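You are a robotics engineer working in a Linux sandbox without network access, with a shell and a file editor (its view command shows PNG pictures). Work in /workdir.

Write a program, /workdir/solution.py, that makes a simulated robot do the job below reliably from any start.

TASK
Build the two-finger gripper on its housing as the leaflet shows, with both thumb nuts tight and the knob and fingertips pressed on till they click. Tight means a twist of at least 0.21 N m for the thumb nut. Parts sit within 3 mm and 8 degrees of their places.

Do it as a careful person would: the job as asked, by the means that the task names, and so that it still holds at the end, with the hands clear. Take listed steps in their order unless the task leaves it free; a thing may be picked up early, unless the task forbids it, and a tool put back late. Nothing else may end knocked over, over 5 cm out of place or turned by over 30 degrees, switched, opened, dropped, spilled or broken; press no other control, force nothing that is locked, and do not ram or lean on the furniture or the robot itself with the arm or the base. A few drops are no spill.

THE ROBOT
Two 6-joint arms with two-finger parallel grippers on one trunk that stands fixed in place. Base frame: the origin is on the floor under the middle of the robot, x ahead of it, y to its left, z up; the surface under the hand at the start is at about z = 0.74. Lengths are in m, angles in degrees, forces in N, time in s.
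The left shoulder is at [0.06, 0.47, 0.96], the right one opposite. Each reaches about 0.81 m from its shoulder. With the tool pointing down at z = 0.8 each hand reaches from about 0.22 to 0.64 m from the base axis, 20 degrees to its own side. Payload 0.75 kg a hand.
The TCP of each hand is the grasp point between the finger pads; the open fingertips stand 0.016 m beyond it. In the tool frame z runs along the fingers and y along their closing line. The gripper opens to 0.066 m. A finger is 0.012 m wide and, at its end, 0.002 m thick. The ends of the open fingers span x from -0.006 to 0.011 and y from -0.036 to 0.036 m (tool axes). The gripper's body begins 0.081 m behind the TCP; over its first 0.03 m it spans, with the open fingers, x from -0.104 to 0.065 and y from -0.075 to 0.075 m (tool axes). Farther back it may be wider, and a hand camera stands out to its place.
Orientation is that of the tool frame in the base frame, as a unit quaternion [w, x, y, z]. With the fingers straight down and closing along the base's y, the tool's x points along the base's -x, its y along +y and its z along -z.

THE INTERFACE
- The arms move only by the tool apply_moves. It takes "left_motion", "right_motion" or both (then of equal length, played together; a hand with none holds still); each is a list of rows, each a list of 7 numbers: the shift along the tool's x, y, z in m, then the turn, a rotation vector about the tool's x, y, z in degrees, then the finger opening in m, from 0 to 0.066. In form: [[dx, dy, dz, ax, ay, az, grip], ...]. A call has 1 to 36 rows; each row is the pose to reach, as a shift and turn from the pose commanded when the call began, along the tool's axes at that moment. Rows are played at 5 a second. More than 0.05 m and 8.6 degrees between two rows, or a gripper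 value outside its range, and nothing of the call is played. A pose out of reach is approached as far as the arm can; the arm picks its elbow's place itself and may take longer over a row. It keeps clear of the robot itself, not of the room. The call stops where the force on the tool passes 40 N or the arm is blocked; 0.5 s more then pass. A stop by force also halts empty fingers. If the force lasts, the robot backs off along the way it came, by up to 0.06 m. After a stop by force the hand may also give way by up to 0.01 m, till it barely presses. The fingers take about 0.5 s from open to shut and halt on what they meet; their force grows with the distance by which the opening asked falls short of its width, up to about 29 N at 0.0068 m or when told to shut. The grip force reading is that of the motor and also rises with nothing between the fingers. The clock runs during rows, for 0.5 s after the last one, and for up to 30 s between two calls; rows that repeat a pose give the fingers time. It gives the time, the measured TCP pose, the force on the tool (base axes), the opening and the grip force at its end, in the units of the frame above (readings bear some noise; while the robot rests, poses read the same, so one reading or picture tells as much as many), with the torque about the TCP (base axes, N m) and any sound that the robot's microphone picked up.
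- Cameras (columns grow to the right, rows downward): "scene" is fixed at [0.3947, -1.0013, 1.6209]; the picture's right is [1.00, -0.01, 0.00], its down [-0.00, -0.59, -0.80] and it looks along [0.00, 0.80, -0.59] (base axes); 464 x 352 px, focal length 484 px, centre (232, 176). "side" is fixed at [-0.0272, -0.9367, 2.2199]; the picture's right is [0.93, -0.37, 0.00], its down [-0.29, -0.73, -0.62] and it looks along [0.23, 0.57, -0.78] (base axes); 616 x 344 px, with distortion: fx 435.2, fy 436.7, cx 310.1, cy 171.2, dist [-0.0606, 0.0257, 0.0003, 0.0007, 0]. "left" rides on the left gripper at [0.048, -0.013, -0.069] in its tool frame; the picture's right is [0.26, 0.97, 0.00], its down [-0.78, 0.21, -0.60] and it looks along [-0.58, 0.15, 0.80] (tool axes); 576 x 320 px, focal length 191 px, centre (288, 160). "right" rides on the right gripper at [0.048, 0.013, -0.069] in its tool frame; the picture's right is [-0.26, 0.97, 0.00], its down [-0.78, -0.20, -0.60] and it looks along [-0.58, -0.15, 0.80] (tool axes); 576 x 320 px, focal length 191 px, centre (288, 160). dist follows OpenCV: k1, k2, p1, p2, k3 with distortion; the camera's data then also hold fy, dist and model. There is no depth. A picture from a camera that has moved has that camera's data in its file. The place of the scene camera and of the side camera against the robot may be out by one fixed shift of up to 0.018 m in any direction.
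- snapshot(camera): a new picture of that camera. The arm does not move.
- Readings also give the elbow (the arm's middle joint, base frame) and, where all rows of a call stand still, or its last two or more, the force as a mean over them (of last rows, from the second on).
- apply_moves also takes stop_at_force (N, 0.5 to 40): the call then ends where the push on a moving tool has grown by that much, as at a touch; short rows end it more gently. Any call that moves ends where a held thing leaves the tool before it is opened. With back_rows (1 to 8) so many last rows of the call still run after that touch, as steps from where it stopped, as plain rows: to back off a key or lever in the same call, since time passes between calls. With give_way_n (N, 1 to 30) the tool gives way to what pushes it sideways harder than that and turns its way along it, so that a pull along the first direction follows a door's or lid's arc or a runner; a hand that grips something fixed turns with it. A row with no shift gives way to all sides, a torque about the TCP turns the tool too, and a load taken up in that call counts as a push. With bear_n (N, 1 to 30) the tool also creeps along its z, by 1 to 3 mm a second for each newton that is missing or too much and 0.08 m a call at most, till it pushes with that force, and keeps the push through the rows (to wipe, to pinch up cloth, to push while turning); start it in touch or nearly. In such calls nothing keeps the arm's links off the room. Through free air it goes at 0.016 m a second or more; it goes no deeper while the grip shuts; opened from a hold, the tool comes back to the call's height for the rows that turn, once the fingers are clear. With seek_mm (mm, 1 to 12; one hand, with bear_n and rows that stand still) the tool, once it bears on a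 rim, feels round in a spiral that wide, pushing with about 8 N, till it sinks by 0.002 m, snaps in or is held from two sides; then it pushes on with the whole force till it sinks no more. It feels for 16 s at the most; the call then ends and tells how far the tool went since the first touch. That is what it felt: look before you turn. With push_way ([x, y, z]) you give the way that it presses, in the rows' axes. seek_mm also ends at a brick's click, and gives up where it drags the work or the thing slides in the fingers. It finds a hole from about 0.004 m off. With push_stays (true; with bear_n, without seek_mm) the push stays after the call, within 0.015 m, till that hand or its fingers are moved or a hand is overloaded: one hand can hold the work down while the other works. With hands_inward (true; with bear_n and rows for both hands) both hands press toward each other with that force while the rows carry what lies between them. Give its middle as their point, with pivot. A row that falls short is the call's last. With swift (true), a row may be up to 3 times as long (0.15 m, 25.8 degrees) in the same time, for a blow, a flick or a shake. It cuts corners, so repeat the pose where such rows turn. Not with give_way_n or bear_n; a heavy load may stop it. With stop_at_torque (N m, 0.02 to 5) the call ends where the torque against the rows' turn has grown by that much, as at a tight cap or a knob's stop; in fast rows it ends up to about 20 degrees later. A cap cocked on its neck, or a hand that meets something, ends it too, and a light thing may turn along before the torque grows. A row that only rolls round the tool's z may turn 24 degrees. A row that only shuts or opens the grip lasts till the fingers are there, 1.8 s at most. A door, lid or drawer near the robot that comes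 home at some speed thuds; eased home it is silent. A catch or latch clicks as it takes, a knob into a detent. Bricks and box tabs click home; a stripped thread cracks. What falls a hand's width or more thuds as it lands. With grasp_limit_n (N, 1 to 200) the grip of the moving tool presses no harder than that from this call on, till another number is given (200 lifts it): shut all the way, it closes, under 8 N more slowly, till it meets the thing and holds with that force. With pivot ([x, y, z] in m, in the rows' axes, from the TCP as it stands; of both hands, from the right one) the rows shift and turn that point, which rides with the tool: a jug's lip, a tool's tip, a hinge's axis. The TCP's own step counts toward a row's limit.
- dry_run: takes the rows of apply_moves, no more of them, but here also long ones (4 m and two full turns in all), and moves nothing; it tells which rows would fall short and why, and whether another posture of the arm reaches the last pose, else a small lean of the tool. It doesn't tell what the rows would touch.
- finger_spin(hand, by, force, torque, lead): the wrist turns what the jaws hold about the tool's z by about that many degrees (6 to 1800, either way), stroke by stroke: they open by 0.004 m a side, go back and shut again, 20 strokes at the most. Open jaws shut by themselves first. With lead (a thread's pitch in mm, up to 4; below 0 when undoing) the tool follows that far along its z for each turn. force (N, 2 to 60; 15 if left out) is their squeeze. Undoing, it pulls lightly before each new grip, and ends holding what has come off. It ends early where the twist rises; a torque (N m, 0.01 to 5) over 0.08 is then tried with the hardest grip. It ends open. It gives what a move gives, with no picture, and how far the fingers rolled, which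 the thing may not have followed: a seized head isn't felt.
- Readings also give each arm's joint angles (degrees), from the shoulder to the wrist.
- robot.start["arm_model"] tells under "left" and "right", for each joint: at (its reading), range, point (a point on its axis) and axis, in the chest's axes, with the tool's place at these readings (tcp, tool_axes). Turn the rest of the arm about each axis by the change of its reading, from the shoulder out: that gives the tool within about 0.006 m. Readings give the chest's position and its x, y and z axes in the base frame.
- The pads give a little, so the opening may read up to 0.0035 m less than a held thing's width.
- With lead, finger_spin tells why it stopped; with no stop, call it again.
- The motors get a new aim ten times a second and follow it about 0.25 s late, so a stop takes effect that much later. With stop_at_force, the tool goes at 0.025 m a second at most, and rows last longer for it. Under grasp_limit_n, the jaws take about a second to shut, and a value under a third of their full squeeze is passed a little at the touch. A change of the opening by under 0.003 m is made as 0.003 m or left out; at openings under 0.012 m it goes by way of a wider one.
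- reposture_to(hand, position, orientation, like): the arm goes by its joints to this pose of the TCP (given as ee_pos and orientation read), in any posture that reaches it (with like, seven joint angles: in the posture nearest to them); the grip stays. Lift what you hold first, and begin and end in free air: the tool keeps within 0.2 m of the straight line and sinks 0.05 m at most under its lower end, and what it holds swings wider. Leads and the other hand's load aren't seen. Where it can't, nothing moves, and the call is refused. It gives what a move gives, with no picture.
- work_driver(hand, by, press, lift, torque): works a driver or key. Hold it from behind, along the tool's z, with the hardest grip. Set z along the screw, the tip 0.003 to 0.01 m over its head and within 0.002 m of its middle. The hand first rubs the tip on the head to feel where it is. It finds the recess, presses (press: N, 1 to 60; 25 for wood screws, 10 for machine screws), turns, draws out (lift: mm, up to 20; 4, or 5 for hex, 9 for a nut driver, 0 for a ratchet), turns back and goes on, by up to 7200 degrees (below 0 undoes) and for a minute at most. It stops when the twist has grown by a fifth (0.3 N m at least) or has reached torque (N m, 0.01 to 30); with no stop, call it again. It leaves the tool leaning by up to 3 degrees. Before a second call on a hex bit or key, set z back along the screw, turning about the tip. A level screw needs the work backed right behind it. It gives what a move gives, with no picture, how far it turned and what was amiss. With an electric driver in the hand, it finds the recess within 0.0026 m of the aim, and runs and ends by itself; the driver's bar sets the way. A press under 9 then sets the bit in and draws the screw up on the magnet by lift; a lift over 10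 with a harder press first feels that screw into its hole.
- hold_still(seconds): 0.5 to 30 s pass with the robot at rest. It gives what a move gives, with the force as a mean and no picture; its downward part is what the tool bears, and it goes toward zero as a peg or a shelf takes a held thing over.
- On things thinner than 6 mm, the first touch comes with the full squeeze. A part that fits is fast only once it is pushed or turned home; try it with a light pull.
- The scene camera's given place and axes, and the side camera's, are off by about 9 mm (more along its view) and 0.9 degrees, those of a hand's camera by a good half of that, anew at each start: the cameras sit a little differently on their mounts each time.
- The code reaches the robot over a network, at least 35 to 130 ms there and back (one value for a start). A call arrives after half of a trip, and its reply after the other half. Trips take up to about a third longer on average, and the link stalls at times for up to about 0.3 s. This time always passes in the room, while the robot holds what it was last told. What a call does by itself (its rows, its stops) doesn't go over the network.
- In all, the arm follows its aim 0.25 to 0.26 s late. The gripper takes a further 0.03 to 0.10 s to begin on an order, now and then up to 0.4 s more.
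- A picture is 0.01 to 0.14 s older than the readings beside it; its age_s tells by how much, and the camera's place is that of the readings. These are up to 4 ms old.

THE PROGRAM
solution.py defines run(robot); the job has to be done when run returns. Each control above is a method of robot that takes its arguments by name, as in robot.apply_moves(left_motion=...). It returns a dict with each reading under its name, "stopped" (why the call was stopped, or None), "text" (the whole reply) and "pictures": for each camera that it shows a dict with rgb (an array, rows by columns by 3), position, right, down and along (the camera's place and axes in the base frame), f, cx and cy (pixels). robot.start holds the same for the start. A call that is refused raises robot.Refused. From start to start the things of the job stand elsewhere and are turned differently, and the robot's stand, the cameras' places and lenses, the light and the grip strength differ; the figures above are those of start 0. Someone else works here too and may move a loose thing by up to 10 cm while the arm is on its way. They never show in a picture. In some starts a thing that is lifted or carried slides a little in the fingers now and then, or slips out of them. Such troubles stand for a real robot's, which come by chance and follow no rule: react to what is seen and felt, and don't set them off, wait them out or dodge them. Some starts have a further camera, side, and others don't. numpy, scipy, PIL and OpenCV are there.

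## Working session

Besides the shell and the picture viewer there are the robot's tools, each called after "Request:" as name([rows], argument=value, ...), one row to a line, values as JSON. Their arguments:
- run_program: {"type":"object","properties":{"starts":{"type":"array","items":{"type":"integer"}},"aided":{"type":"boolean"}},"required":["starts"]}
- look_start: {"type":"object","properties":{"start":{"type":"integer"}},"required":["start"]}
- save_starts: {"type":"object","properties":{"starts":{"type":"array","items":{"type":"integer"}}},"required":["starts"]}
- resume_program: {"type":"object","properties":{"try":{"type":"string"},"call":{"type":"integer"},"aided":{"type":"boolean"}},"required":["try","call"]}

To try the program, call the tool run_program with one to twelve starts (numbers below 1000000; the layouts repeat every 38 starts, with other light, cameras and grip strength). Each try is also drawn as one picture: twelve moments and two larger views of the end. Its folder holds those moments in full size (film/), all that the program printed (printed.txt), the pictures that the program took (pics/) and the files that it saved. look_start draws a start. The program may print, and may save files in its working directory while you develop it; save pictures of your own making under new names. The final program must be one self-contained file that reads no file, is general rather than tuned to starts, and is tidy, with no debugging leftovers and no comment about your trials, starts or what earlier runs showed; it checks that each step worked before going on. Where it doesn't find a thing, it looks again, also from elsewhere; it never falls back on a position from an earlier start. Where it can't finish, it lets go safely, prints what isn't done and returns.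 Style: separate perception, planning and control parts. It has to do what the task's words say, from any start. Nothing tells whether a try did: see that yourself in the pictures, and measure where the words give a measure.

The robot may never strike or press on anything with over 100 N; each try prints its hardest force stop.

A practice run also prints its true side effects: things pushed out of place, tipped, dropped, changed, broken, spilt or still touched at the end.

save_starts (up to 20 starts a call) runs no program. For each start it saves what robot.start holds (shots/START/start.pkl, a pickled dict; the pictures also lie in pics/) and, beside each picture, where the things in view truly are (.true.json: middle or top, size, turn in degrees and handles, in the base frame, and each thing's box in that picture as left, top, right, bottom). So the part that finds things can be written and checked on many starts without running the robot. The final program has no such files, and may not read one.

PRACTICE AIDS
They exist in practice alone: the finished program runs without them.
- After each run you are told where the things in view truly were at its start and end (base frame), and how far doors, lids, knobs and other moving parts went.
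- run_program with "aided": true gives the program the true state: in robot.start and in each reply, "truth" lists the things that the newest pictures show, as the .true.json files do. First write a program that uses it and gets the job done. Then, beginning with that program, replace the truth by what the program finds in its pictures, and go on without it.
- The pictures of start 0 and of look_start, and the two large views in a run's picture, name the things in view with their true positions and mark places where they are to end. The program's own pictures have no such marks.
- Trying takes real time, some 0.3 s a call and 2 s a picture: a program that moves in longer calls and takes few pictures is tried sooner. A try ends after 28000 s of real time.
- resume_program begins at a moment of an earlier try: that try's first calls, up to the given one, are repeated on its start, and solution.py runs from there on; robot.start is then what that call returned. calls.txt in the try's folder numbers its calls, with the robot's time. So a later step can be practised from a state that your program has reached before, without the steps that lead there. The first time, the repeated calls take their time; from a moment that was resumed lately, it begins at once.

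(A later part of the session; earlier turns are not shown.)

```bash
cd /workdir; cat src/j_job.py
```

```text
# ======================================================================================
# Control: taking parts and putting them down
# ======================================================================================

def grasp(cell, part, plan):
    """Grips a part as planned. Returns the arm."""
    scene, hold, arm = cell.scene, plan.hold, cell.use(plan.side)
    part.local = part.local @ inverse(part.pose()) @ plan.start

    def goal(height):
        return raised(part.pose() @ hold.local, height)

    cell.travel(arm, goal(HOVER), hold.opening(8 * MM))
    cell.confirm(arm, part)
    arm.glide(goal(HOVER - 10 * MM))
    if not arm.glide(goal(4 * MM), grip=hold.opening(6 * MM), rest=1) or np.abs(arm.error(goal(4 * MM), PAD)[:3]).max() > 6 * MM:
        cell.doubted.add(part)
        raise Setback(f"the hand did not get down to the {part.kind.name}")
    cell.confirm(arm, part)
    arm.step(goal(0))
    arm.settle(goal(0), spread([0.8, 0.8, 1.0], 1.0))
    arm.set_grip(0)
    if arm.opening > hold.span + 1.5 * MM:
        arm.set_grip(0)
    note('  closed %.1f' % (arm.opening * 1e3), arm.reply[arm.side + '_grip_force'], mmdeg(arm.error(goal(0), PAD))) #D
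    if not hold.width - 4.5 * MM < arm.opening < hold.span + 2 * MM:
        arm.set_grip(hold.opening(8 * MM))
        cell.doubted.add(part)
        raise Setback(f"the fingers did not close on the {part.kind.name}")
    scene.hand_over(part, arm)
    part.local = frame([0, -carry(part.local @ hold.local, PAD)[1], 0]) @ part.local
    scene.loosen(part, spread([0.4, 0.4, 0.3], [0.7, 1.0, 1.0 if part.kind.period else 0.01]))
    if not hold.exact:
        twist = twist_between(part.local, inverse(hold.squared), PAD)
        part.local = twisted(part.local, 0.6 * twist * [0, 0, 0, 1, 1, 1], PAD)
        scene.loosen(part, 0.4 * np.abs(twist) * [0, 0, 0, 1, 1, 1] + spread(0.5, 0.5), frame(PAD))
    return arm


def take(cell, part, plan):
    """Grips a part and lifts it. Returns the arm."""
    arm = grasp(cell, part, plan)
    cell.rise(arm, HOVER + max(part.rim - part.pose()[2, 3], 0))
    before = part.local.copy() #D
    cell.see(arm)
    note('  in hand', mmdeg(twist_between(before, part.local, PAD))) #D
    return arm


def lower(arm, goal, point, push, lowest):
    """Goes down toward a tool pose until something bears the push, a click is heard or point is at lowest above it.

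    Returns how high the point then is.
    """
    wanted = height = -arm.error(goal, point)[2]
    idle, clicks, softness = np.clip(arm.force[2] + 1, -2, 2), arm.clicks, arm.softness(point)[0]
    out = [] #D
    while height > lowest and arm.clicks == clicks:
        lead = height - wanted
        if lead > 3 * MM + push * softness or lead > 3 * MM and arm.force[2] > idle + push:
            break
        wanted = min(wanted, height) - (2.5 if lead < 8 * MM else 3.5) * MM
        borne = np.clip(2 * (lead - 2 * MM), 0, height - wanted)
        going = arm.bear(raised(goal, wanted + borne), point, borne / softness)
        height = -arm.error(goal, point)[2]
        e = arm.error(goal, point); out.append('%.1f/%.0f(%.1f,%.1f)%.0f' % (height * 1e3, (height - wanted) * 1e3, -e[0] * 1e3, -e[1] * 1e3, arm.force[2]) + ('r%.0f' % (arm.force[:2] @ unit(arm.pose()[:2, 3] - SHOULDERS[arm.side][:2])) if height - wanted > 4 * MM else '') + sound(arm.reply)) #D
        if not going:
            break
    note('  lower', ' '.join(out if len(out) < 12 else out[:4] + ['..'] + out[-7:])) #D
    if height - wanted > 3 * MM:
        arm.step(raised(goal, height - 1 * MM), free=False)
    return height


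def set_down(cell, arm, part, pose):
    """Stands the held part on the table at a pose."""
    def goal(height):
        return raised(pose, height + TABLE - carry(pose, part.shape.corners)[:, 2].min()) @ inverse(part.local)

    cell.travel(arm, goal(HOVER))
    cell.see(arm)
    arm.glide(goal(4 * MM))
    lower(arm, goal(0), part.local[:3, 3], 3, -8 * MM)
    cell.check_hold(arm)
    stood = part.pose()
    arm.set_grip(arm.opening + 12 * MM)
    cell.scene.put(part, None, about_z(yaw_of(stood), [*stood[:2, 3], TABLE]),
                   spread([1.5, 1.5, 0.05], [0.02, 0.02, 2 if part.kind.period else 0.01]))
    cell.rise(arm, HOVER)
    cell.confirm(arm, part)


# ======================================================================================
# Control: screwing a thumb nut down
# ======================================================================================

class NutRunner:
    """Runs a nut that stands on its stud down in strokes, and tightens it."""

    TIGHT, AIM = 0.24, 0.29

    def __init__(self, cell, seat, nut):
        self.cell, self.seat, self.nut = cell, seat, nut
        self.strokes = plan_strokes(self.axis(), cell.obstacles([nut]))
        if self.strokes is None:
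            raise Setback("no hand can turn the thumb nut")
        self.arm = cell.use(self.strokes.side)
        note('STROKES', self.arm.side, self.strokes.lean, self.strokes.headings[[0, -1]]) #D

    def axis(self):
        return self.cell.housing.pose() @ frame(self.nut.local[:3, 3])

    def gap(self):
        return self.nut.local[2, 3] - self.seat.local[2, 3]

    def tool(self, heading, firm=False):
        return self.strokes.tool(self.axis(), heading, firm)

    def look(self):
        self.cell.scene.loosen(self.nut, spread([0.02, 0.02, 0.6], 0.01))
        self.cell.scene.loosen(self.cell.housing, spread([0.7, 0.7, 0], [0, 0, 0.5]))
        self.cell.confirm(self.arm, self.cell.housing)

    def come_down(self, heading, firm=False):
        self.cell.travel(self.arm, raised(self.tool(heading, firm), 25 * MM), self.strokes.hold.opening(Strokes.GAP))
        self.look()
        self.arm.glide(self.tool(heading, firm), rest=1)
        self.look()

    def grip(self, heading, firm=False):
        self.arm.settle(self.tool(heading, firm), spread([0.8, 0.8, 1.5], 1), tries=4)
        self.arm.set_grip(0)
        if abs(self.arm.opening - self.strokes.hold.width + 1.5 * MM) > 3.5 * MM:
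            self.let_go()
            raise Setback("the fingers did not close on the thumb nut")

    def let_go(self):
        return self.arm.set_grip(self.strokes.hold.opening(Strokes.GAP))

    def sweep(self, headings, sink=0.0, **options):
        """Carries the hand round the nut. False where it was stopped."""
        arm = self.arm
        if self.strokes.lean:
            return arm.follow([arm.joints_for(raised(self.tool(h), -sink)) for h in headings[1:]], free=False, **options)
        if sink:
            arm.step(raised(self.tool(headings[0]), -sink), free=False)
        return arm.roll(headings[0] - headings[-1], 22 if options.pop("swift", False) else 8, **options)

    def run_down(self):
        """Strokes until the twist rises. Returns the angle that the hand turned."""
        headings, turned = self.strokes.headings, 0.0
        self.come_down(headings[0])
        while True:
            self.grip(headings[0])
            free = self.sweep(headings, 2 * MM * (self.gap() > self.seat.release - 1 * MM), stop_at_torque=0.1)
            angle = (headings[0] - self.strokes.heading(self.axis(), self.arm.pose()) + 20) % 360 - 20
            note('  stroke %.0f gap %.1f' % (angle, self.gap() * 1e3), mmdeg(self.arm.error(self.tool(headings[0] - angle), PAD))[:3], self.arm.force, self.arm.moment, 'g %.1f' % (self.arm.opening * 1e3), sound(self.arm.reply)) #D
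            turned += angle
            self.nut.local = raised(self.nut.local, -min(THREAD_PITCH * angle / 360, max(self.gap(), 0)))
            if not self.let_go() or not free or turned > 2600:
                self.cell.rise(self.arm, 25 * MM)
                self.look()
                return turned
            self.sweep(headings[::-1], swift=True)
            self.look()

    def tighten(self):
        """Turns on in short steps. Returns the twist reached, against what the empty hand reads on the same way."""
        arm, headings = self.arm, self.strokes.headings
        headings = headings[max(len(headings) // 2 - 3, 0)] - np.arange(0, min(46, np.ptp(headings) + 1), 5)
        self.come_down(headings[0], True)

        def turn_to(heading):
            return arm.follow([arm.joints_for(self.tool(heading, True))], free=False)

        idle = []
        for heading in headings[1:]:
            turn_to(heading)
            idle.append(arm.moment[2])
        for heading in headings[-2::-3]:
            turn_to(heading)
        arm.step(self.tool(headings[0], True))
        self.grip(headings[0], True)
        twist = 0.0
        out = [] #D
        for heading in headings[1:]:
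            going = turn_to(heading)
            astray = np.linalg.norm(arm.error(self.tool(self.strokes.heading(self.axis(), arm.pose()), True), PAD)[:2])
            twist = max(twist, arm.moment[2] - np.mean(idle))
            out.append('%.0f:M%.2f e%.1f F%.0f%s' % (wrap(headings[0] - self.strokes.heading(self.axis(), arm.pose())), arm.moment[2], astray * 1e3, np.hypot(*arm.force[:2]), sound(arm.reply))) #D
            if twist > self.AIM or astray > 3.5 * MM or not going:
                break
        note('  tighten %.2f idle' % twist, np.array(idle), ' | '.join(out)) #D
        self.let_go()
        self.cell.rise(arm, 25 * MM)
        self.look()
        return twist

    def run(self):
        turned = 0.0
        for _ in range(8):
            turned += self.run_down()
            note('  run down %.0f gap %.1f' % (turned, self.gap() * 1e3)) #D
            if self.gap() < 1.8 * MM and any(self.tighten() > enough for enough in (self.AIM - 0.02, self.TIGHT)):
                return
            if turned > 2600:
                break
        raise Setback("the thumb nut did not get tight")


# ======================================================================================
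# The job
# ======================================================================================

NUDGES = np.array([(0, 0, 0), (0, 0, 0), (0.8, 0, 0), (-0.8, 0, 0), (0, 0.8, 0), (0, -0.8, 0)]) * MM
HOME = 3.5 * MM
ELBOW_ROOM = Shape(block("white", 180, 180, 0, 10), spacing=200)


class Job:
    """Builds the gripper, seat by seat in the leaflet's order."""

    def __init__(self, cell):
        self.cell, self.scene, self.housing = cell, cell.scene, cell.housing
        self.placed, self.done = {}, []
        self.plan, self.failed = None, []

    def build(self):
        if not self.cell.surveyed:
            self.cell.survey()
        for seat in SEATS[len(self.done):]:
            checkpoint(self) #D
            self.failed = []
            for tries_left in range(8, -1, -1):
                try:
                    self.complete(seat)
                    break
                except Setback as setback:
                    note('SETBACK', setback) #D
                    if not tries_left:
                        raise setback
                    self.draw_back()
            self.done.append(seat)
        for seat in SEATS[-2:]:
            self.true_up(seat) if seat.slides else 0

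    def draw_back(self):
        for arm in self.cell.arms.values():
            if arm not in self.cell.parked:
                try:
                    self.cell.rise(arm, np.clip(0.92 - arm.pose()[2, 3], 0.015, 0.05))
                except Setback:
                    pass

    def complete(self, seat):
        cell = self.cell
        for part in self.scene.things:
            if part.kind is seat.kind and (part.lost or part in cell.doubted) and seat not in self.placed:
                self.look_in_seat(seat, part)
        cell.find_lost((seat.kind, HOUSING, HOLDER))
        if self.housing.lost:
            raise Setback("the housing was not found")
        if seat not in self.placed:
            self.fit(seat, *self.fetch(seat))
        if seat.how == "screw":
            NutRunner(cell, seat, self.placed[seat]).run()
        elif seat.how == "click" and not self.placed[seat].clicked:
            self.press(seat, self.placed[seat])

    def look_in_seat(self, seat, part):
        """Sees whether a part that went missing over its seat has fallen into it."""
        place = self.place_of(seat)
        offset = (inverse(self.housing.pose()) @ part.pose() - place)[:3, 3]
        if np.hypot(*offset[:2]) < 0.02 and offset[2] > -0.01 and not part.searches and not self.housing.lost:
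            self.cell.doubted.discard(part)
            self.lodge(seat, part, place)
            try:
                self.inspect(seat, part)
            except Setback:
                pass

    def place_of(self, seat):
        """Where on the housing a part belongs, given where the sliding part under it has come to lie."""
        if not seat.on:
            return seat.local
        shift = (self.placed[seat.on].local @ inverse(seat.on.local) @ seat.local)[:2, 3] - seat.local[:2, 3]
        return frame(np.r_[shift, 0]) @ seat.local

    def goals(self, seat):
        return alike(seat.kind, self.housing.pose() @ raised(self.place_of(seat), seat.release))

    def spots(self, part):
        return free_spots(part.kind, self.cell.obstacles([part]), self.scene.table)

    def fetch(self, seat):
        """Gets a part for a seat into a hand. Returns the arm, the part and its goal."""
        cell, rise = self.cell, seat.entry + 16 * MM
        for arm in cell.arms.values():
            part = cell.held(arm)
            if part:
                hold = self.plan.hold = copy.copy(self.plan.hold)
                hold.local = inverse(part.local)
                cost, goal = best_stance(arm.side, hold, self.goals(seat), cell.obstacles(), 2.5 * MM, rise)
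                if part.kind is seat.kind and hold.exact and self.plan not in self.failed and cost < 10:
                    return cell.use(arm.side), part, goal
                self.put_away(arm, part)
        for _ in range(8):
            parts = [t for t in self.scene.things if t.kind is seat.kind and not t.gone() and t not in self.placed.values()]
            if not parts:
                raise Setback(f"the {seat.kind.name} was not found")
            early = self.shut_in(seat)
            part, self.plan, direct = (*early, False) if early else self.choose(seat, parts, rise)
            note('INSTALL' if direct else 'MOVE', part.kind.name, self.plan.side, 'lean', self.plan.hold.lean, 'cant', self.plan.hold.cant, self.plan.hold.skew, 'w', self.plan.hold.width, 'cost %.1f' % self.plan.cost, 't %.0f' % cell.arms[self.plan.side].reply['time']) #D
            arm = take(cell, part, self.plan)
            if direct:
                return arm, part, self.plan.goal
            set_down(cell, arm, part, self.plan.goal)
        raise Setback(f"the {seat.kind.name} could not be taken to its place")

    def put_away(self, arm, part):
        """Stands the held part on the table; one that has swung far in the fingers, as nearly upright as the hand can."""
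        hold, spots = copy.copy(self.plan.hold), self.spots(part)
        swing = twist_between(part.local, inverse(hold.squared), PAD) * [0, 0, 0, 1, 1, 1]
< truncated lines 326-330 >
...elf.cell.use(arm.side), part, pose @ hold.local @ part.local)
        raise Setback(f"there is no room to put the {part.kind.name} down")

    def loose(self):
        return [t for t in self.scene.things if t.parent is None and t.kind.grips and not t.lost and tilt_of(t.pose()) < 30]

    def choose(self, seat, parts, rise):
        """The next transfer: of a part to its seat, else to a spot that suits better, else of a thing that is in the way."""
        cell, kind, goals = self.cell, seat.kind, self.goals(seat)
        options, fallen = [], [part for part in parts if tilt_of(part.pose()) > 30]
        for part in fallen:
            plan = plan_righting(kind, part.pose(), self.spots(part), cell.obstacles([part]))
            if plan:
                return part, plan, False
        parts = [part for part in parts if part not in fallen]
        for part in parts:
            plan = plan_transfer(kind, alike(kind, part.pose()), goals, rise, cell.obstacles([part]), self.failed)
            options += [(plan.cost, part, plan, True)] if plan else []
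        for part in parts if not options or min(o[0] for o in options) > 11 else ():
            legs = plan_staging(kind, part.pose(), self.spots(part), goals, rise, cell.obstacles([part]))
            if legs:
                options.append((max(leg.cost + leg.hold.cost for leg in legs) + 4, part, legs[0], False))
        if options:
            return min(options, key=lambda o: o[0])[1:]
        for part in parts:
            fixed = cell.obstacles(self.loose() + [part])
            legs = plan_staging(kind, part.pose(), free_spots(kind, fixed, self.scene.table), goals, rise, fixed)
            for other in self.loose() if legs else ():
                if other is not part and hinders((other.shape, other.pose()), kind, legs):
                    kept = cell.obstacles(more=[(ELBOW_ROOM, legs[0].start), (ELBOW_ROOM, legs[0].goal)])
                    plan = plan_removal(other.kind, other.pose(), free_spots(other.kind, kept, self.scene.table), cell.obstacles([other]))
                    if plan:
                        return other, plan, False
        raise Setback(f"the {kind.name} can't be reached")

    def shut_in(self, seat):
        """A part that will be hard to get at once a seat is filled, and a transfer that takes it away. None if there is none."""
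        cell, filled = self.cell, (seat.kind.shape, self.housing.pose() @ seat.local)
        wanted = [later.kind for later in SEATS[SEATS.index(seat) + 1:]]
        for part in self.loose():
            if part.kind in wanted and np.linalg.norm(part.middle() - self.housing.middle()) < 0.26:
                then = min([t.cost for t in ways_to_take(part.kind, part.pose(), cell.obstacles([part], [filled]))] + [np.inf])
                plan = then > 8 and plan_removal(part.kind, part.pose(), self.spots(part), cell.obstacles([part]))
                if plan and plan.cost < then - 3:
                    return part, plan
        return None

    def fit(self, seat, arm, part, goal):
        """Puts the held part into its seat and lets go."""
        cell, housing = self.cell, self.housing
        way_round = frame(R=(inverse(housing.pose()) @ goal)[:3, :3])
        if seat.on:
            self.scene.loosen(self.placed[seat.on], spread([1.2, 0.2, 0.1], 0.2))

        def place():
            return frame(self.place_of(seat)[:3, 3]) @ way_round

        def tool(height):
            return housing.pose() @ raised(place(), height) @ inverse(part.local)

        def gap():
            return twist_between(housing.pose() @ place(), part.pose(), part.pose()[:3, 3])

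        clear = max(seat.entry + 16 * MM, self.scene.with_load(housing).high[2] + 10 * MM - seat.local[2, 3])
        cell.travel(arm, drawn_in(arm.side, tool(clear), 0, 0))
        cell.confirm(arm, housing)
        arm.glide(tool(seat.entry + 11 * MM))
        for nudge in NUDGES:
            arm.step(tool(seat.entry + 7 * MM), rest=1)
            seen = cell.confirm(arm, housing).get(part, Fit())
            if 0 < seen.quality < FAIR - 0.1 or not self.has_room(arm, tool(seat.release)):
                self.failed.append(self.plan)
                raise Setback(f"the {part.kind.name} has shifted too far in the fingers")
            for height in (4 * MM, 2 * MM):
                arm.step(frame(nudge) @ tool(seat.entry + height))
            arm.settle(frame(nudge) @ tool(seat.entry + 2 * MM), spread([0.5, 0.5, 1.3], 0.7), part.local[:3, 3])
            note('  entry', mmdeg(arm.error(frame(nudge) @ tool(seat.entry + 2 * MM), part.local[:3, 3]))) #D
            above = arm.pose()[2, 3]
            if self.insert(seat, arm, part, frame(nudge) @ tool(0)):
                break
            seen = cell.see(arm).get(part, Fit())
            note('  DOWN', mmdeg(gap())) #D
            if self.is_home(seat, gap()) and not 0 < seen.quality < FAIR - 0.1:
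                break
            cell.rise(arm, above + 8 * MM - arm.pose()[2, 3])
        else:
            self.failed.append(self.plan)
            raise Setback(f"the {part.kind.name} did not go in")
        if seat.how == "screw":
            self.start_thread(arm, part)
        if seat.slides and (part.clicked or seat.how != "click"):
            self.centre(seat, arm, part)
        height = 0 if part.clicked or seat.how not in ("click", "screw") else gap()[2]
        self.let_go(arm)
        self.lodge(seat, part, raised(place(), height))
        cell.rise(arm, HOVER)
        self.inspect(seat, part, arm)

    def insert(self, seat, arm, part, goal):
        """Brings the held part down into its seat. True where its depth or its click leaves no doubt that it is in."""
        point, clicks = part.local[:3, 3], arm.clicks
        engaged = {"slide": HOME, "click": seat.entry / 2}.get(seat.how)
        height = lower(arm, goal, point, 5, seat.release if seat.how == "drop" else -6 * MM)
        self.cell.check_hold(arm)
        if engaged and height > engaged and arm.clicks == clicks:
            arm.seek(8, 3)
            height, part.shaken = -arm.error(goal, point)[2], True
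            note('  SEEK', -mmdeg(arm.error(goal, point)), sound(arm.reply)[:150]) #D
            if seat.how == "slide" and engaged < height < seat.entry - 5 * MM:
                height = lower(arm, goal, point, 5, -6 * MM)
            elif seat.how == "click" and arm.clicks == clicks:
                self.cell.see(arm)
        if seat.how == "click" and height < engaged and arm.clicks == clicks and tilt_of(part.pose()) < 10:
            lower(arm, goal, point, 24, -2 * MM)
            part.shaken = True
        self.cell.check_hold(arm)
        part.clicked = seat.how == "click" and arm.clicks > clicks
        home = part.clicked or seat.how == "slide" and height < engaged
        part.shaken = part.shaken and not home
        return home

    def overhang(self, seat, part):
        """How far a part lies from its place along the racks."""
        return (inverse(self.housing.pose()) @ part.pose() - seat.local)[0, 3]

    def centre(self, seat, arm, part):
        """Slides a held part that is a rack, or rides on one, to its place."""
        self.cell.see(arm)
        goal = frame(-self.overhang(seat, part) * self.housing.pose()[:3, 0]) @ arm.pose()
        before = self.overhang(seat, part) #D
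        arm.settle(goal, spread([0.6, 0.6, 1.5], 1.5), part.local[:3, 3], 3)
        note('  centre %.1f -> %.1f' % (before * 1e3, self.overhang(seat, part) * 1e3)) #D
        while seat.on:
            seat, carrier = seat.on, self.placed[seat.on]
            carrier.local = frame([-self.overhang(seat, carrier), 0, 0]) @ carrier.local

    def true_up(self, seat):
        """Measures where a fingertip has come to stand, and slides its rack back if that is off its place."""
        cell, part = self.cell, self.placed[seat]
        for _ in range(3):
            self.inspect(seat, part)
            note('  OVERHANG %.1f' % (self.overhang(seat, part) * 1e3)) #D
            plans = abs(self.overhang(seat, part)) > 1.6 * MM and best_holds(
                holds_of(part.kind, True), alike(part.kind, part.pose()), cell.obstacles([part]), 6 * MM, HOVER)
            if not plans:
                return
            self.plan = plans[0]
            arm = grasp(cell, part, self.plan)
            self.centre(seat, arm, part)
            self.let_go(arm)
            self.lodge(seat, part, seat.local)
            cell.rise(arm, HOVER)

    def let_go(self, arm):
        """Opens the fingers as wide as there is room for, and keeps them clear of the part."""
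        pose, obstacles = arm.pose(), self.cell.obstacles()
        openings = [self.plan.hold.opening(gap * MM) for gap in (7, 4.5, 2.5)]
        rooms = [obstacles.clearance([raised(pose, h) for h in (0, 0.012, 0.03)], *hand_points(o), 1.5 * MM) for o in openings]
        arm.set_grip(next(o for o, room in zip(openings, rooms) if room > rooms[-1] - 0.3 * MM))
        note('  let go', mmdeg(arm.error(pose, PAD))) if np.abs(arm.error(pose, PAD)[:2]).max() > 1.2 * MM else 0 #D
        arm.settle(raised(pose, 2 * MM), spread([1.3, 1.3, 6], 3), tries=2)

    def lodge(self, seat, part, place):
        doubt = spread([1.2 if seat.slides else 0.3, 0.6 if seat.on else 0.3, 2], [0.5, 0.5, 1 if part.kind.period else 0.01])
        self.scene.put(part, self.housing, place, doubt)
        self.placed[seat] = part

    def has_room(self, arm, tool):
        return reachable(arm.side, tool, -2 * MM) and self.cell.obstacles().clearance(tool, *hand_points(arm.opening + 2 * MM)) > -2 * MM

    @staticmethod
    def is_home(seat, gap):
        """Whether a held part that is this far from its place may be let go."""
        highest = {"click": seat.entry / 2 + 1 * MM, "drop": seat.entry - 4 * MM, "screw": seat.entry}.get(seat.how, HOME)
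        lowest = seat.release - 2.5 * MM if seat.how == "screw" else -np.inf
        return (lowest < gap[2] < highest and np.linalg.norm(gap[3:5]) < np.radians(8)
                and np.linalg.norm(gap[:2]) < (1.8 if seat.how in ("screw", "click") else 3.2) * MM)

    def start_thread(self, arm, nut):
        """Gives the held nut its first turn, as far as the hand has room."""
        obstacles, outline = self.cell.obstacles(), hand_points(self.plan.hold.opening(Strokes.GAP))
        path = []
        for angle in range(0, 121, 8):
            tool = raised(nut.pose(), -2 * MM) @ about_z(-angle) @ inverse(nut.local)
            if not reachable(arm.side, np.array([tool, raised(tool, HOVER)])).all() or obstacles.clearance(tool, *outline) < 1.5 * MM:
                break
            path.append(arm.joints_for(tool))
        if path:
            arm.follow(path, free=False)
        note('  first stroke', 8 * len(path), arm.force, arm.moment, sound(arm.reply)) #D

    def inspect(self, seat, part, arm=None):
        """Makes sure by sight that a part sits in its place: from where the hand that let it go is, and if need be from elsewhere."""
        scene, place = self.scene, part.local

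        def judge(view):
            before, results = scene.state(), []
            for lift in np.arange(0, seat.entry + 3 * MM, 5 * MM):
                self.lodge(seat, part, raised(place, lift))
                fits = scene.observe(view)
                fit = fits.get(part, Fit())
                results.append((fit.quality - 0.08 * (lift > 0) if fit.seen > 5 else -1, scene.state()))
                record(self.cell, view, fits) if not lift else 0 #D
                scene.restore(before)
                if results[0][0] > SURE:
                    break
            quality, state = max(results, key=lambda r: r[0])
            if quality > FAIR:
                scene.restore(state)
            note('  SEATED', part.kind.name, mmdeg(twist_between(seat.local, part.local, seat.local[:3, 3]))[:3], *['%.2f' % r[0] for r in results]) #D
            return quality

        def stands_high():
            return part.local[2, 3] - seat.local[2, 3] > 3.3 * MM and seat.how not in ("click", "screw")

        quality = judge(arm.look()) if arm else 0
        if quality < FAIR + 0.05 or stands_high():
            quality = max([quality] + [judge(view) for view in self.cell.views_of(part.middle(), 0.09, 2)])
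        if 0 <= quality < FAIR - 0.04:
            del self.placed[seat]
            scene.put(part, None, part.pose(), spread(1, 1))
            part.lost = True
            raise Setback(f"the {part.kind.name} is not in its place")
        if stands_high():
            del self.placed[seat]
            part.rim = self.housing.pose()[2, 3] + seat.local[2, 3] + seat.entry - 20 * MM
            raise Setback(f"the {part.kind.name} is not all the way in")

    def press(self, seat, part):
        """Presses on a part with the shut fingers until it clicks; after failures off its middle, as it may be cocked."""
        cell, aside = self.cell, 4 * NUDGES[len(self.failed) % len(NUDGES)]

        def top():
            return carry(self.housing.pose(), np.r_[part.local[:2, 3], seat.local[2, 3] + part.shape.high[2]] + aside)

        plan = plan_press(top(), cell.obstacles([part]))
        if plan is None:
            raise Setback(f"no hand can press the {part.kind.name} on")
        side, pose, point = plan
        arm = cell.use(side)

        def tool(height):
            return frame(top() + height * UP - pose[:3, :3] @ point, pose[:3, :3])

        cell.travel(arm, tool(seat.entry + 22 * MM), 0.03)
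        self.scene.loosen(part, spread([0.3, 0.3, 1], 0.3))
        cell.confirm(arm, self.housing)
        arm.set_grip(0)
        arm.glide(tool(seat.entry + 3 * MM))
        arm.settle(tool(seat.entry + 3 * MM), spread([1, 1, 1.5], 1.5), point)
        clicks = arm.clicks
        height = lower(arm, tool(0), point, 27, -4 * MM)
        cell.rise(arm, HOVER)
        arm.set_grip(0.04)
        part.local = raised(part.local, seat.local[2, 3] - part.local[2, 3])
        self.inspect(seat, part, arm)
        part.clicked = arm.clicks > clicks or max(height, part.local[2, 3] - seat.local[2, 3]) < 1 * MM
        if not part.clicked:
            self.failed.append(self.plan)
            raise Setback(f"the {part.kind.name} did not click")

    def withdraw(self):
        """Stands down whatever a hand still holds, and takes both hands out of the way."""
        self.draw_back() if len(self.done) < len(SEATS) else None
        for arm in self.cell.arms.values():
            try:
                if self.cell.held(arm):
                    self.put_away(arm, self.cell.held(arm))
                self.cell.park(arm)
            except Setback as setback:
                print(f"The {arm.side} hand is not out of the way: {setback}.")


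def run(robot):
    job = Job(Cell(robot))
    try:
        job.build()
    except Exception as trouble:
        left = ", ".join(seat.kind.name for seat in SEATS[len(job.done):])
        print(f"Not finished: {trouble}. Not fitted: {left}.")
    job.withdraw()
```

```bash
cd /workdir; sed -n 320,335p src/j_job.py; cat src/i_cell.py
```

```text
        raise Setback(f"the {seat.kind.name} could not be taken to its place")

    def put_away(self, arm, part):
        """Stands the held part on the table; one that has swung far in the fingers, as nearly upright as the hand can."""
        hold, spots = copy.copy(self.plan.hold), self.spots(part)
        swing = twist_between(part.local, inverse(hold.squared), PAD) * [0, 0, 0, 1, 1, 1]
        for share in (0, 0.3, 0.6, 1):
            hold.local = inverse(twisted(part.local, share * swing, PAD))
            pose = plan_set_down(arm.side, hold, spots, self.cell.obstacles())
            if pose is not None:
                return set_down(self.cell, self.cell.use(arm.side), part, pose @ hold.local @ part.local)
        raise Setback(f"there is no room to put the {part.kind.name} down")

    def loose(self):
        return [t for t in self.scene.things if t.parent is None and t.kind.grips and not t.lost and tilt_of(t.pose()) < 30]



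# ======================================================================================
# Control: both arms among the things
# ======================================================================================

class Setback(Exception):
    """A step did not go as planned."""


class Cell:
    """The robot's arms and what is known of the things before it."""

    def __init__(self, robot):
        self.arms = {side: Arm(robot, side) for side in SHOULDERS}
        self.scene = scene = Scene(list(self.arms.values()))
        self.parked, self.doubted, self.surveyed = set(), set(), False
        self.housing = scene.add(HOUSING)
        for kind in INVENTORY:
            thing = scene.add(kind)
            for peg in PEGS if kind is HOLDER else ():
                scene.put(scene.add(WASHER), thing, peg, spread([0.5, 0.5, 0.2], [0.3, 0.3, 0.01]))

    def held(self, arm):
        return next((t for t in self.scene.things if t.parent is arm and not t.lost), None)

    def obstacles(self, but=(), more=()):
        bodies = self.scene.fixtures + self.scene.standing(but) + list(more)
        if not self.surveyed:
            bodies.append((UNSEEN, frame(TABLE * UP)))
        elif self.housing.lost:
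            top = self.scene.with_load(self.housing).high[2] / MM
            bodies.append((Shape(block("slate", 380, 300, 0, top), spacing=200), self.housing.pose()))
        return Obstacles(bodies)

    def outline(self, arm):
        points, margins = hand_points(max(arm.grip, arm.opening))
        part = self.held(arm)
        if part:
            load = carry(part.local, part.shape.points[::7])
            points, margins = np.vstack([points, load]), np.r_[margins, np.zeros(len(load))]
        return points, margins

    def check_hold(self, arm):
        part = self.held(arm)
        if part and arm.opening < min(np.ptp(part.shape.corners, axis=0).min(), min(g.width for g in part.kind.grips) * MM) / 2 + 0.5 * MM:
            self.scene.put(part, None, part.pose(), spread(1, 1))
            part.lost = True
            raise Setback(f"the {part.kind.name} slipped out of the fingers")

    def rise(self, arm, height):
        """Lifts the hand straight up, or as near to that as it can reach."""
        arm.glide(drawn_in(arm.side, raised(arm.pose(), height), 0, 0), free=False)
        if not arm.anchored:
            arm.anchor()
        self.check_hold(arm)

    def travel(self, arm, goal, opening=None):
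        if not arm.anchored:
            arm.anchor()
        if opening is not None:
            arm.grip = opening
        route = plan_route(arm.side, arm.pose(), goal, self.obstacles(), *self.outline(arm))
        if route is None:
            raise Setback("the hand has no free way")
        self.parked.discard(arm)
        arrived = arm.follow([q - arm.offsets for q in route], swift=True, rest=2)
        note('travel stopped', sound(arm.reply), arm.force, arm.opening) if not arrived else 0 #D
        self.check_hold(arm)
        if not arrived:
            raise Setback("the hand was stopped on its way")

    def park(self, arm):
        if arm not in self.parked:
            self.travel(arm, frame([0.30, SHOULDERS[arm.side][1], 1.03], leaning(0, 10)))
            self.parked.add(arm)

    def sides(self):
        """Both sides, first that of an arm that is not parked."""
        return sorted(self.arms, key=lambda side: self.arms[side] in self.parked)

    def use(self, side):
        """The arm of that side, once the other is out of its way."""
        for arm in self.arms.values():
            if arm.side != side:
                self.park(arm)
        return self.arms[side]

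    def see(self, arm, thing=None):
        """Takes a picture in, with an eye to the held part and to one more thing. Returns how well each thing fitted it."""
        self.check_hold(arm)
        scene, view, part = self.scene, arm.look(), self.held(arm)
        T0 = view.T.copy() #D
        scene.follow(arm, view.q)
        if part:
            scene.track(view, part)
        if thing:
            scene.catch(view, thing)
        fits = scene.observe(view)
        for seen, fit in fits.items():
            if isinstance(seen, Thing) and seen.parent is None and fit.seen > 15:
                (self.doubted.add if fit.quality < seen.least - 0.2 else self.doubted.discard)(seen)
        record(self, view, fits, T0) #D
        return fits

    def confirm(self, arm, thing):
        """Looks at a thing and makes sure that it, and what stands near it, is where it was."""
        fits = self.see(arm, thing if thing.parent is None else thing.parent)
        fit = fits.get(thing, Fit())
        if fit.seen > 5 and fit.quality < thing.least:
            self.doubted.add(thing)
            raise Setback(f"the {thing.kind.name} is not where it was")
        if not self.held(arm) and any(np.linalg.norm(t.middle() - thing.middle()) < 0.12 for t in self.doubted):
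            raise Setback(f"something beside the {thing.kind.name} is not where it was")
        return fits

    def sweep(self, height, swing):
        """Pictures of the whole table."""
        views = []
        for side in self.sides():
            arm = self.use(side)
            for pose in sweep_poses(side, height, swing) if not self.held(arm) else ():
                if self.obstacles().clearance(pose, *hand_points(FULL_OPENING)) > 12 * MM:
                    self.travel(arm, pose, FULL_OPENING)
                    views.append(arm.look())
                    record(self, views[-1]) #D
        return views

    def views_of(self, point, distance, count, sides=SHOULDERS):
        """Pictures of a point from several sides, by a hand that holds nothing."""
        outlines = {side: hand_points(FULL_OPENING) for side in sides if not self.held(self.arms[side])}
        side, poses = viewpoints(point, distance, count, self.obstacles(), outlines)
        views = []
        for pose in poses:
            self.travel(self.use(side), pose, FULL_OPENING)
            views.append(self.arms[side].look())
            record(self, views[-1]) #D
        return views

    def survey(self):
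        """Finds the housing, by it each arm's errors, and then everything else."""
        survey = Survey(self.scene)
        for height, swing in SWEEP_VARIANTS:
            survey.add(self.sweep(height, swing))
            if self.housing.lost and survey.locate(self.housing):
                for side in self.sides():
                    survey.calibrate(self.housing, self.views_of(self.housing.middle(), 0.14, 3, [side]))
                survey.lay_out(self.housing)
                self.surveyed = True
            if self.surveyed and self.identify(survey, WHOLE_TABLE):
                break
        if not self.surveyed:
            raise Setback("the housing was not found")

    def identify(self, survey, region):
        """Enters the lost things that a survey shows in a region, after a closer look where it leaves doubt."""
        lost = [thing for thing in self.scene.things if thing.lost]
        for thing in lost:
            found = survey.candidates(thing, region)
            note('  find', thing.kind.name, *['%.0f e%.2f c%.2f %s' % (f.score, f.edges, f.colour, f.middle[:2] * 1e3) for f in found[:2]]) if not found or not found[0].certain or region is not WHOLE_TABLE else 0 #D
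            if found and found[0].certain:
                survey.enter(thing, found[0])
        for thing in lost:
            tried = []
            while thing.lost and len(tried) < 3:
                fresh = [s.middle[:2] for s in survey.candidates(thing, region)
                         if s.score > 0 and all(np.linalg.norm(s.middle[:2] - place) > 0.025 for place in tried)]
                if not fresh:
                    break
                tried.append(fresh[0])
                survey.add(self.views_of(np.r_[fresh[0], TABLE + 0.01], 0.11 + thing.shape.radius / 2, 3))
                for sighting in survey.candidates(thing, around(fresh[0], 0.04))[:1]:
                    note('  again', thing.kind.name, '%.0f e%.2f c%.2f %s' % (sighting.score, sighting.edges, sighting.colour, sighting.middle[:2] * 1e3), sighting.likely) #D
                    if sighting.score > 6:
                        survey.enter(thing, sighting)
        return not any(thing.lost for thing in lost)

    def find_lost(self, kinds):
        """Looks for what is in doubt, and for lost things of these kinds: round the last place, then on the whole table."""
        was = {thing: thing.middle() for thing in self.doubted}
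        for thing in self.doubted:
            thing.lost, thing.searches = True, 0
        self.doubted, survey = set(), Survey(self.scene)
        wanted = [t for t in self.scene.things if t.lost and (t in was or t.kind in kinds) and t.searches < len(SWEEP_VARIANTS)]
        for thing in wanted:
            if thing.lost and thing.was_seen() and not thing.searches:
                place = thing.middle()[:2]
                survey.add(self.views_of(np.r_[place, TABLE], 0.21 if thing is self.housing else 0.155, 4))
                self.identify(survey, around(place, 0.15))
        wanted = [thing for thing in wanted if thing.lost]
        if wanted:
            height, swing = SWEEP_VARIANTS[wanted[0].searches]
            survey.add(self.sweep(height + 0.02, swing))
            self.identify(survey, WHOLE_TABLE)
            for thing in wanted:
                thing.searches = (thing.searches + 1) * thing.lost
        for thing, middle in was.items():
            note('REFOUND', thing.kind.name, thing.lost, (thing.middle() - middle) * 1e3) #D
            if not thing.lost and np.linalg.norm(thing.middle() - middle) < 4 * MM:
                thing.least = max(thing.least - 0.12, 0.15)
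```

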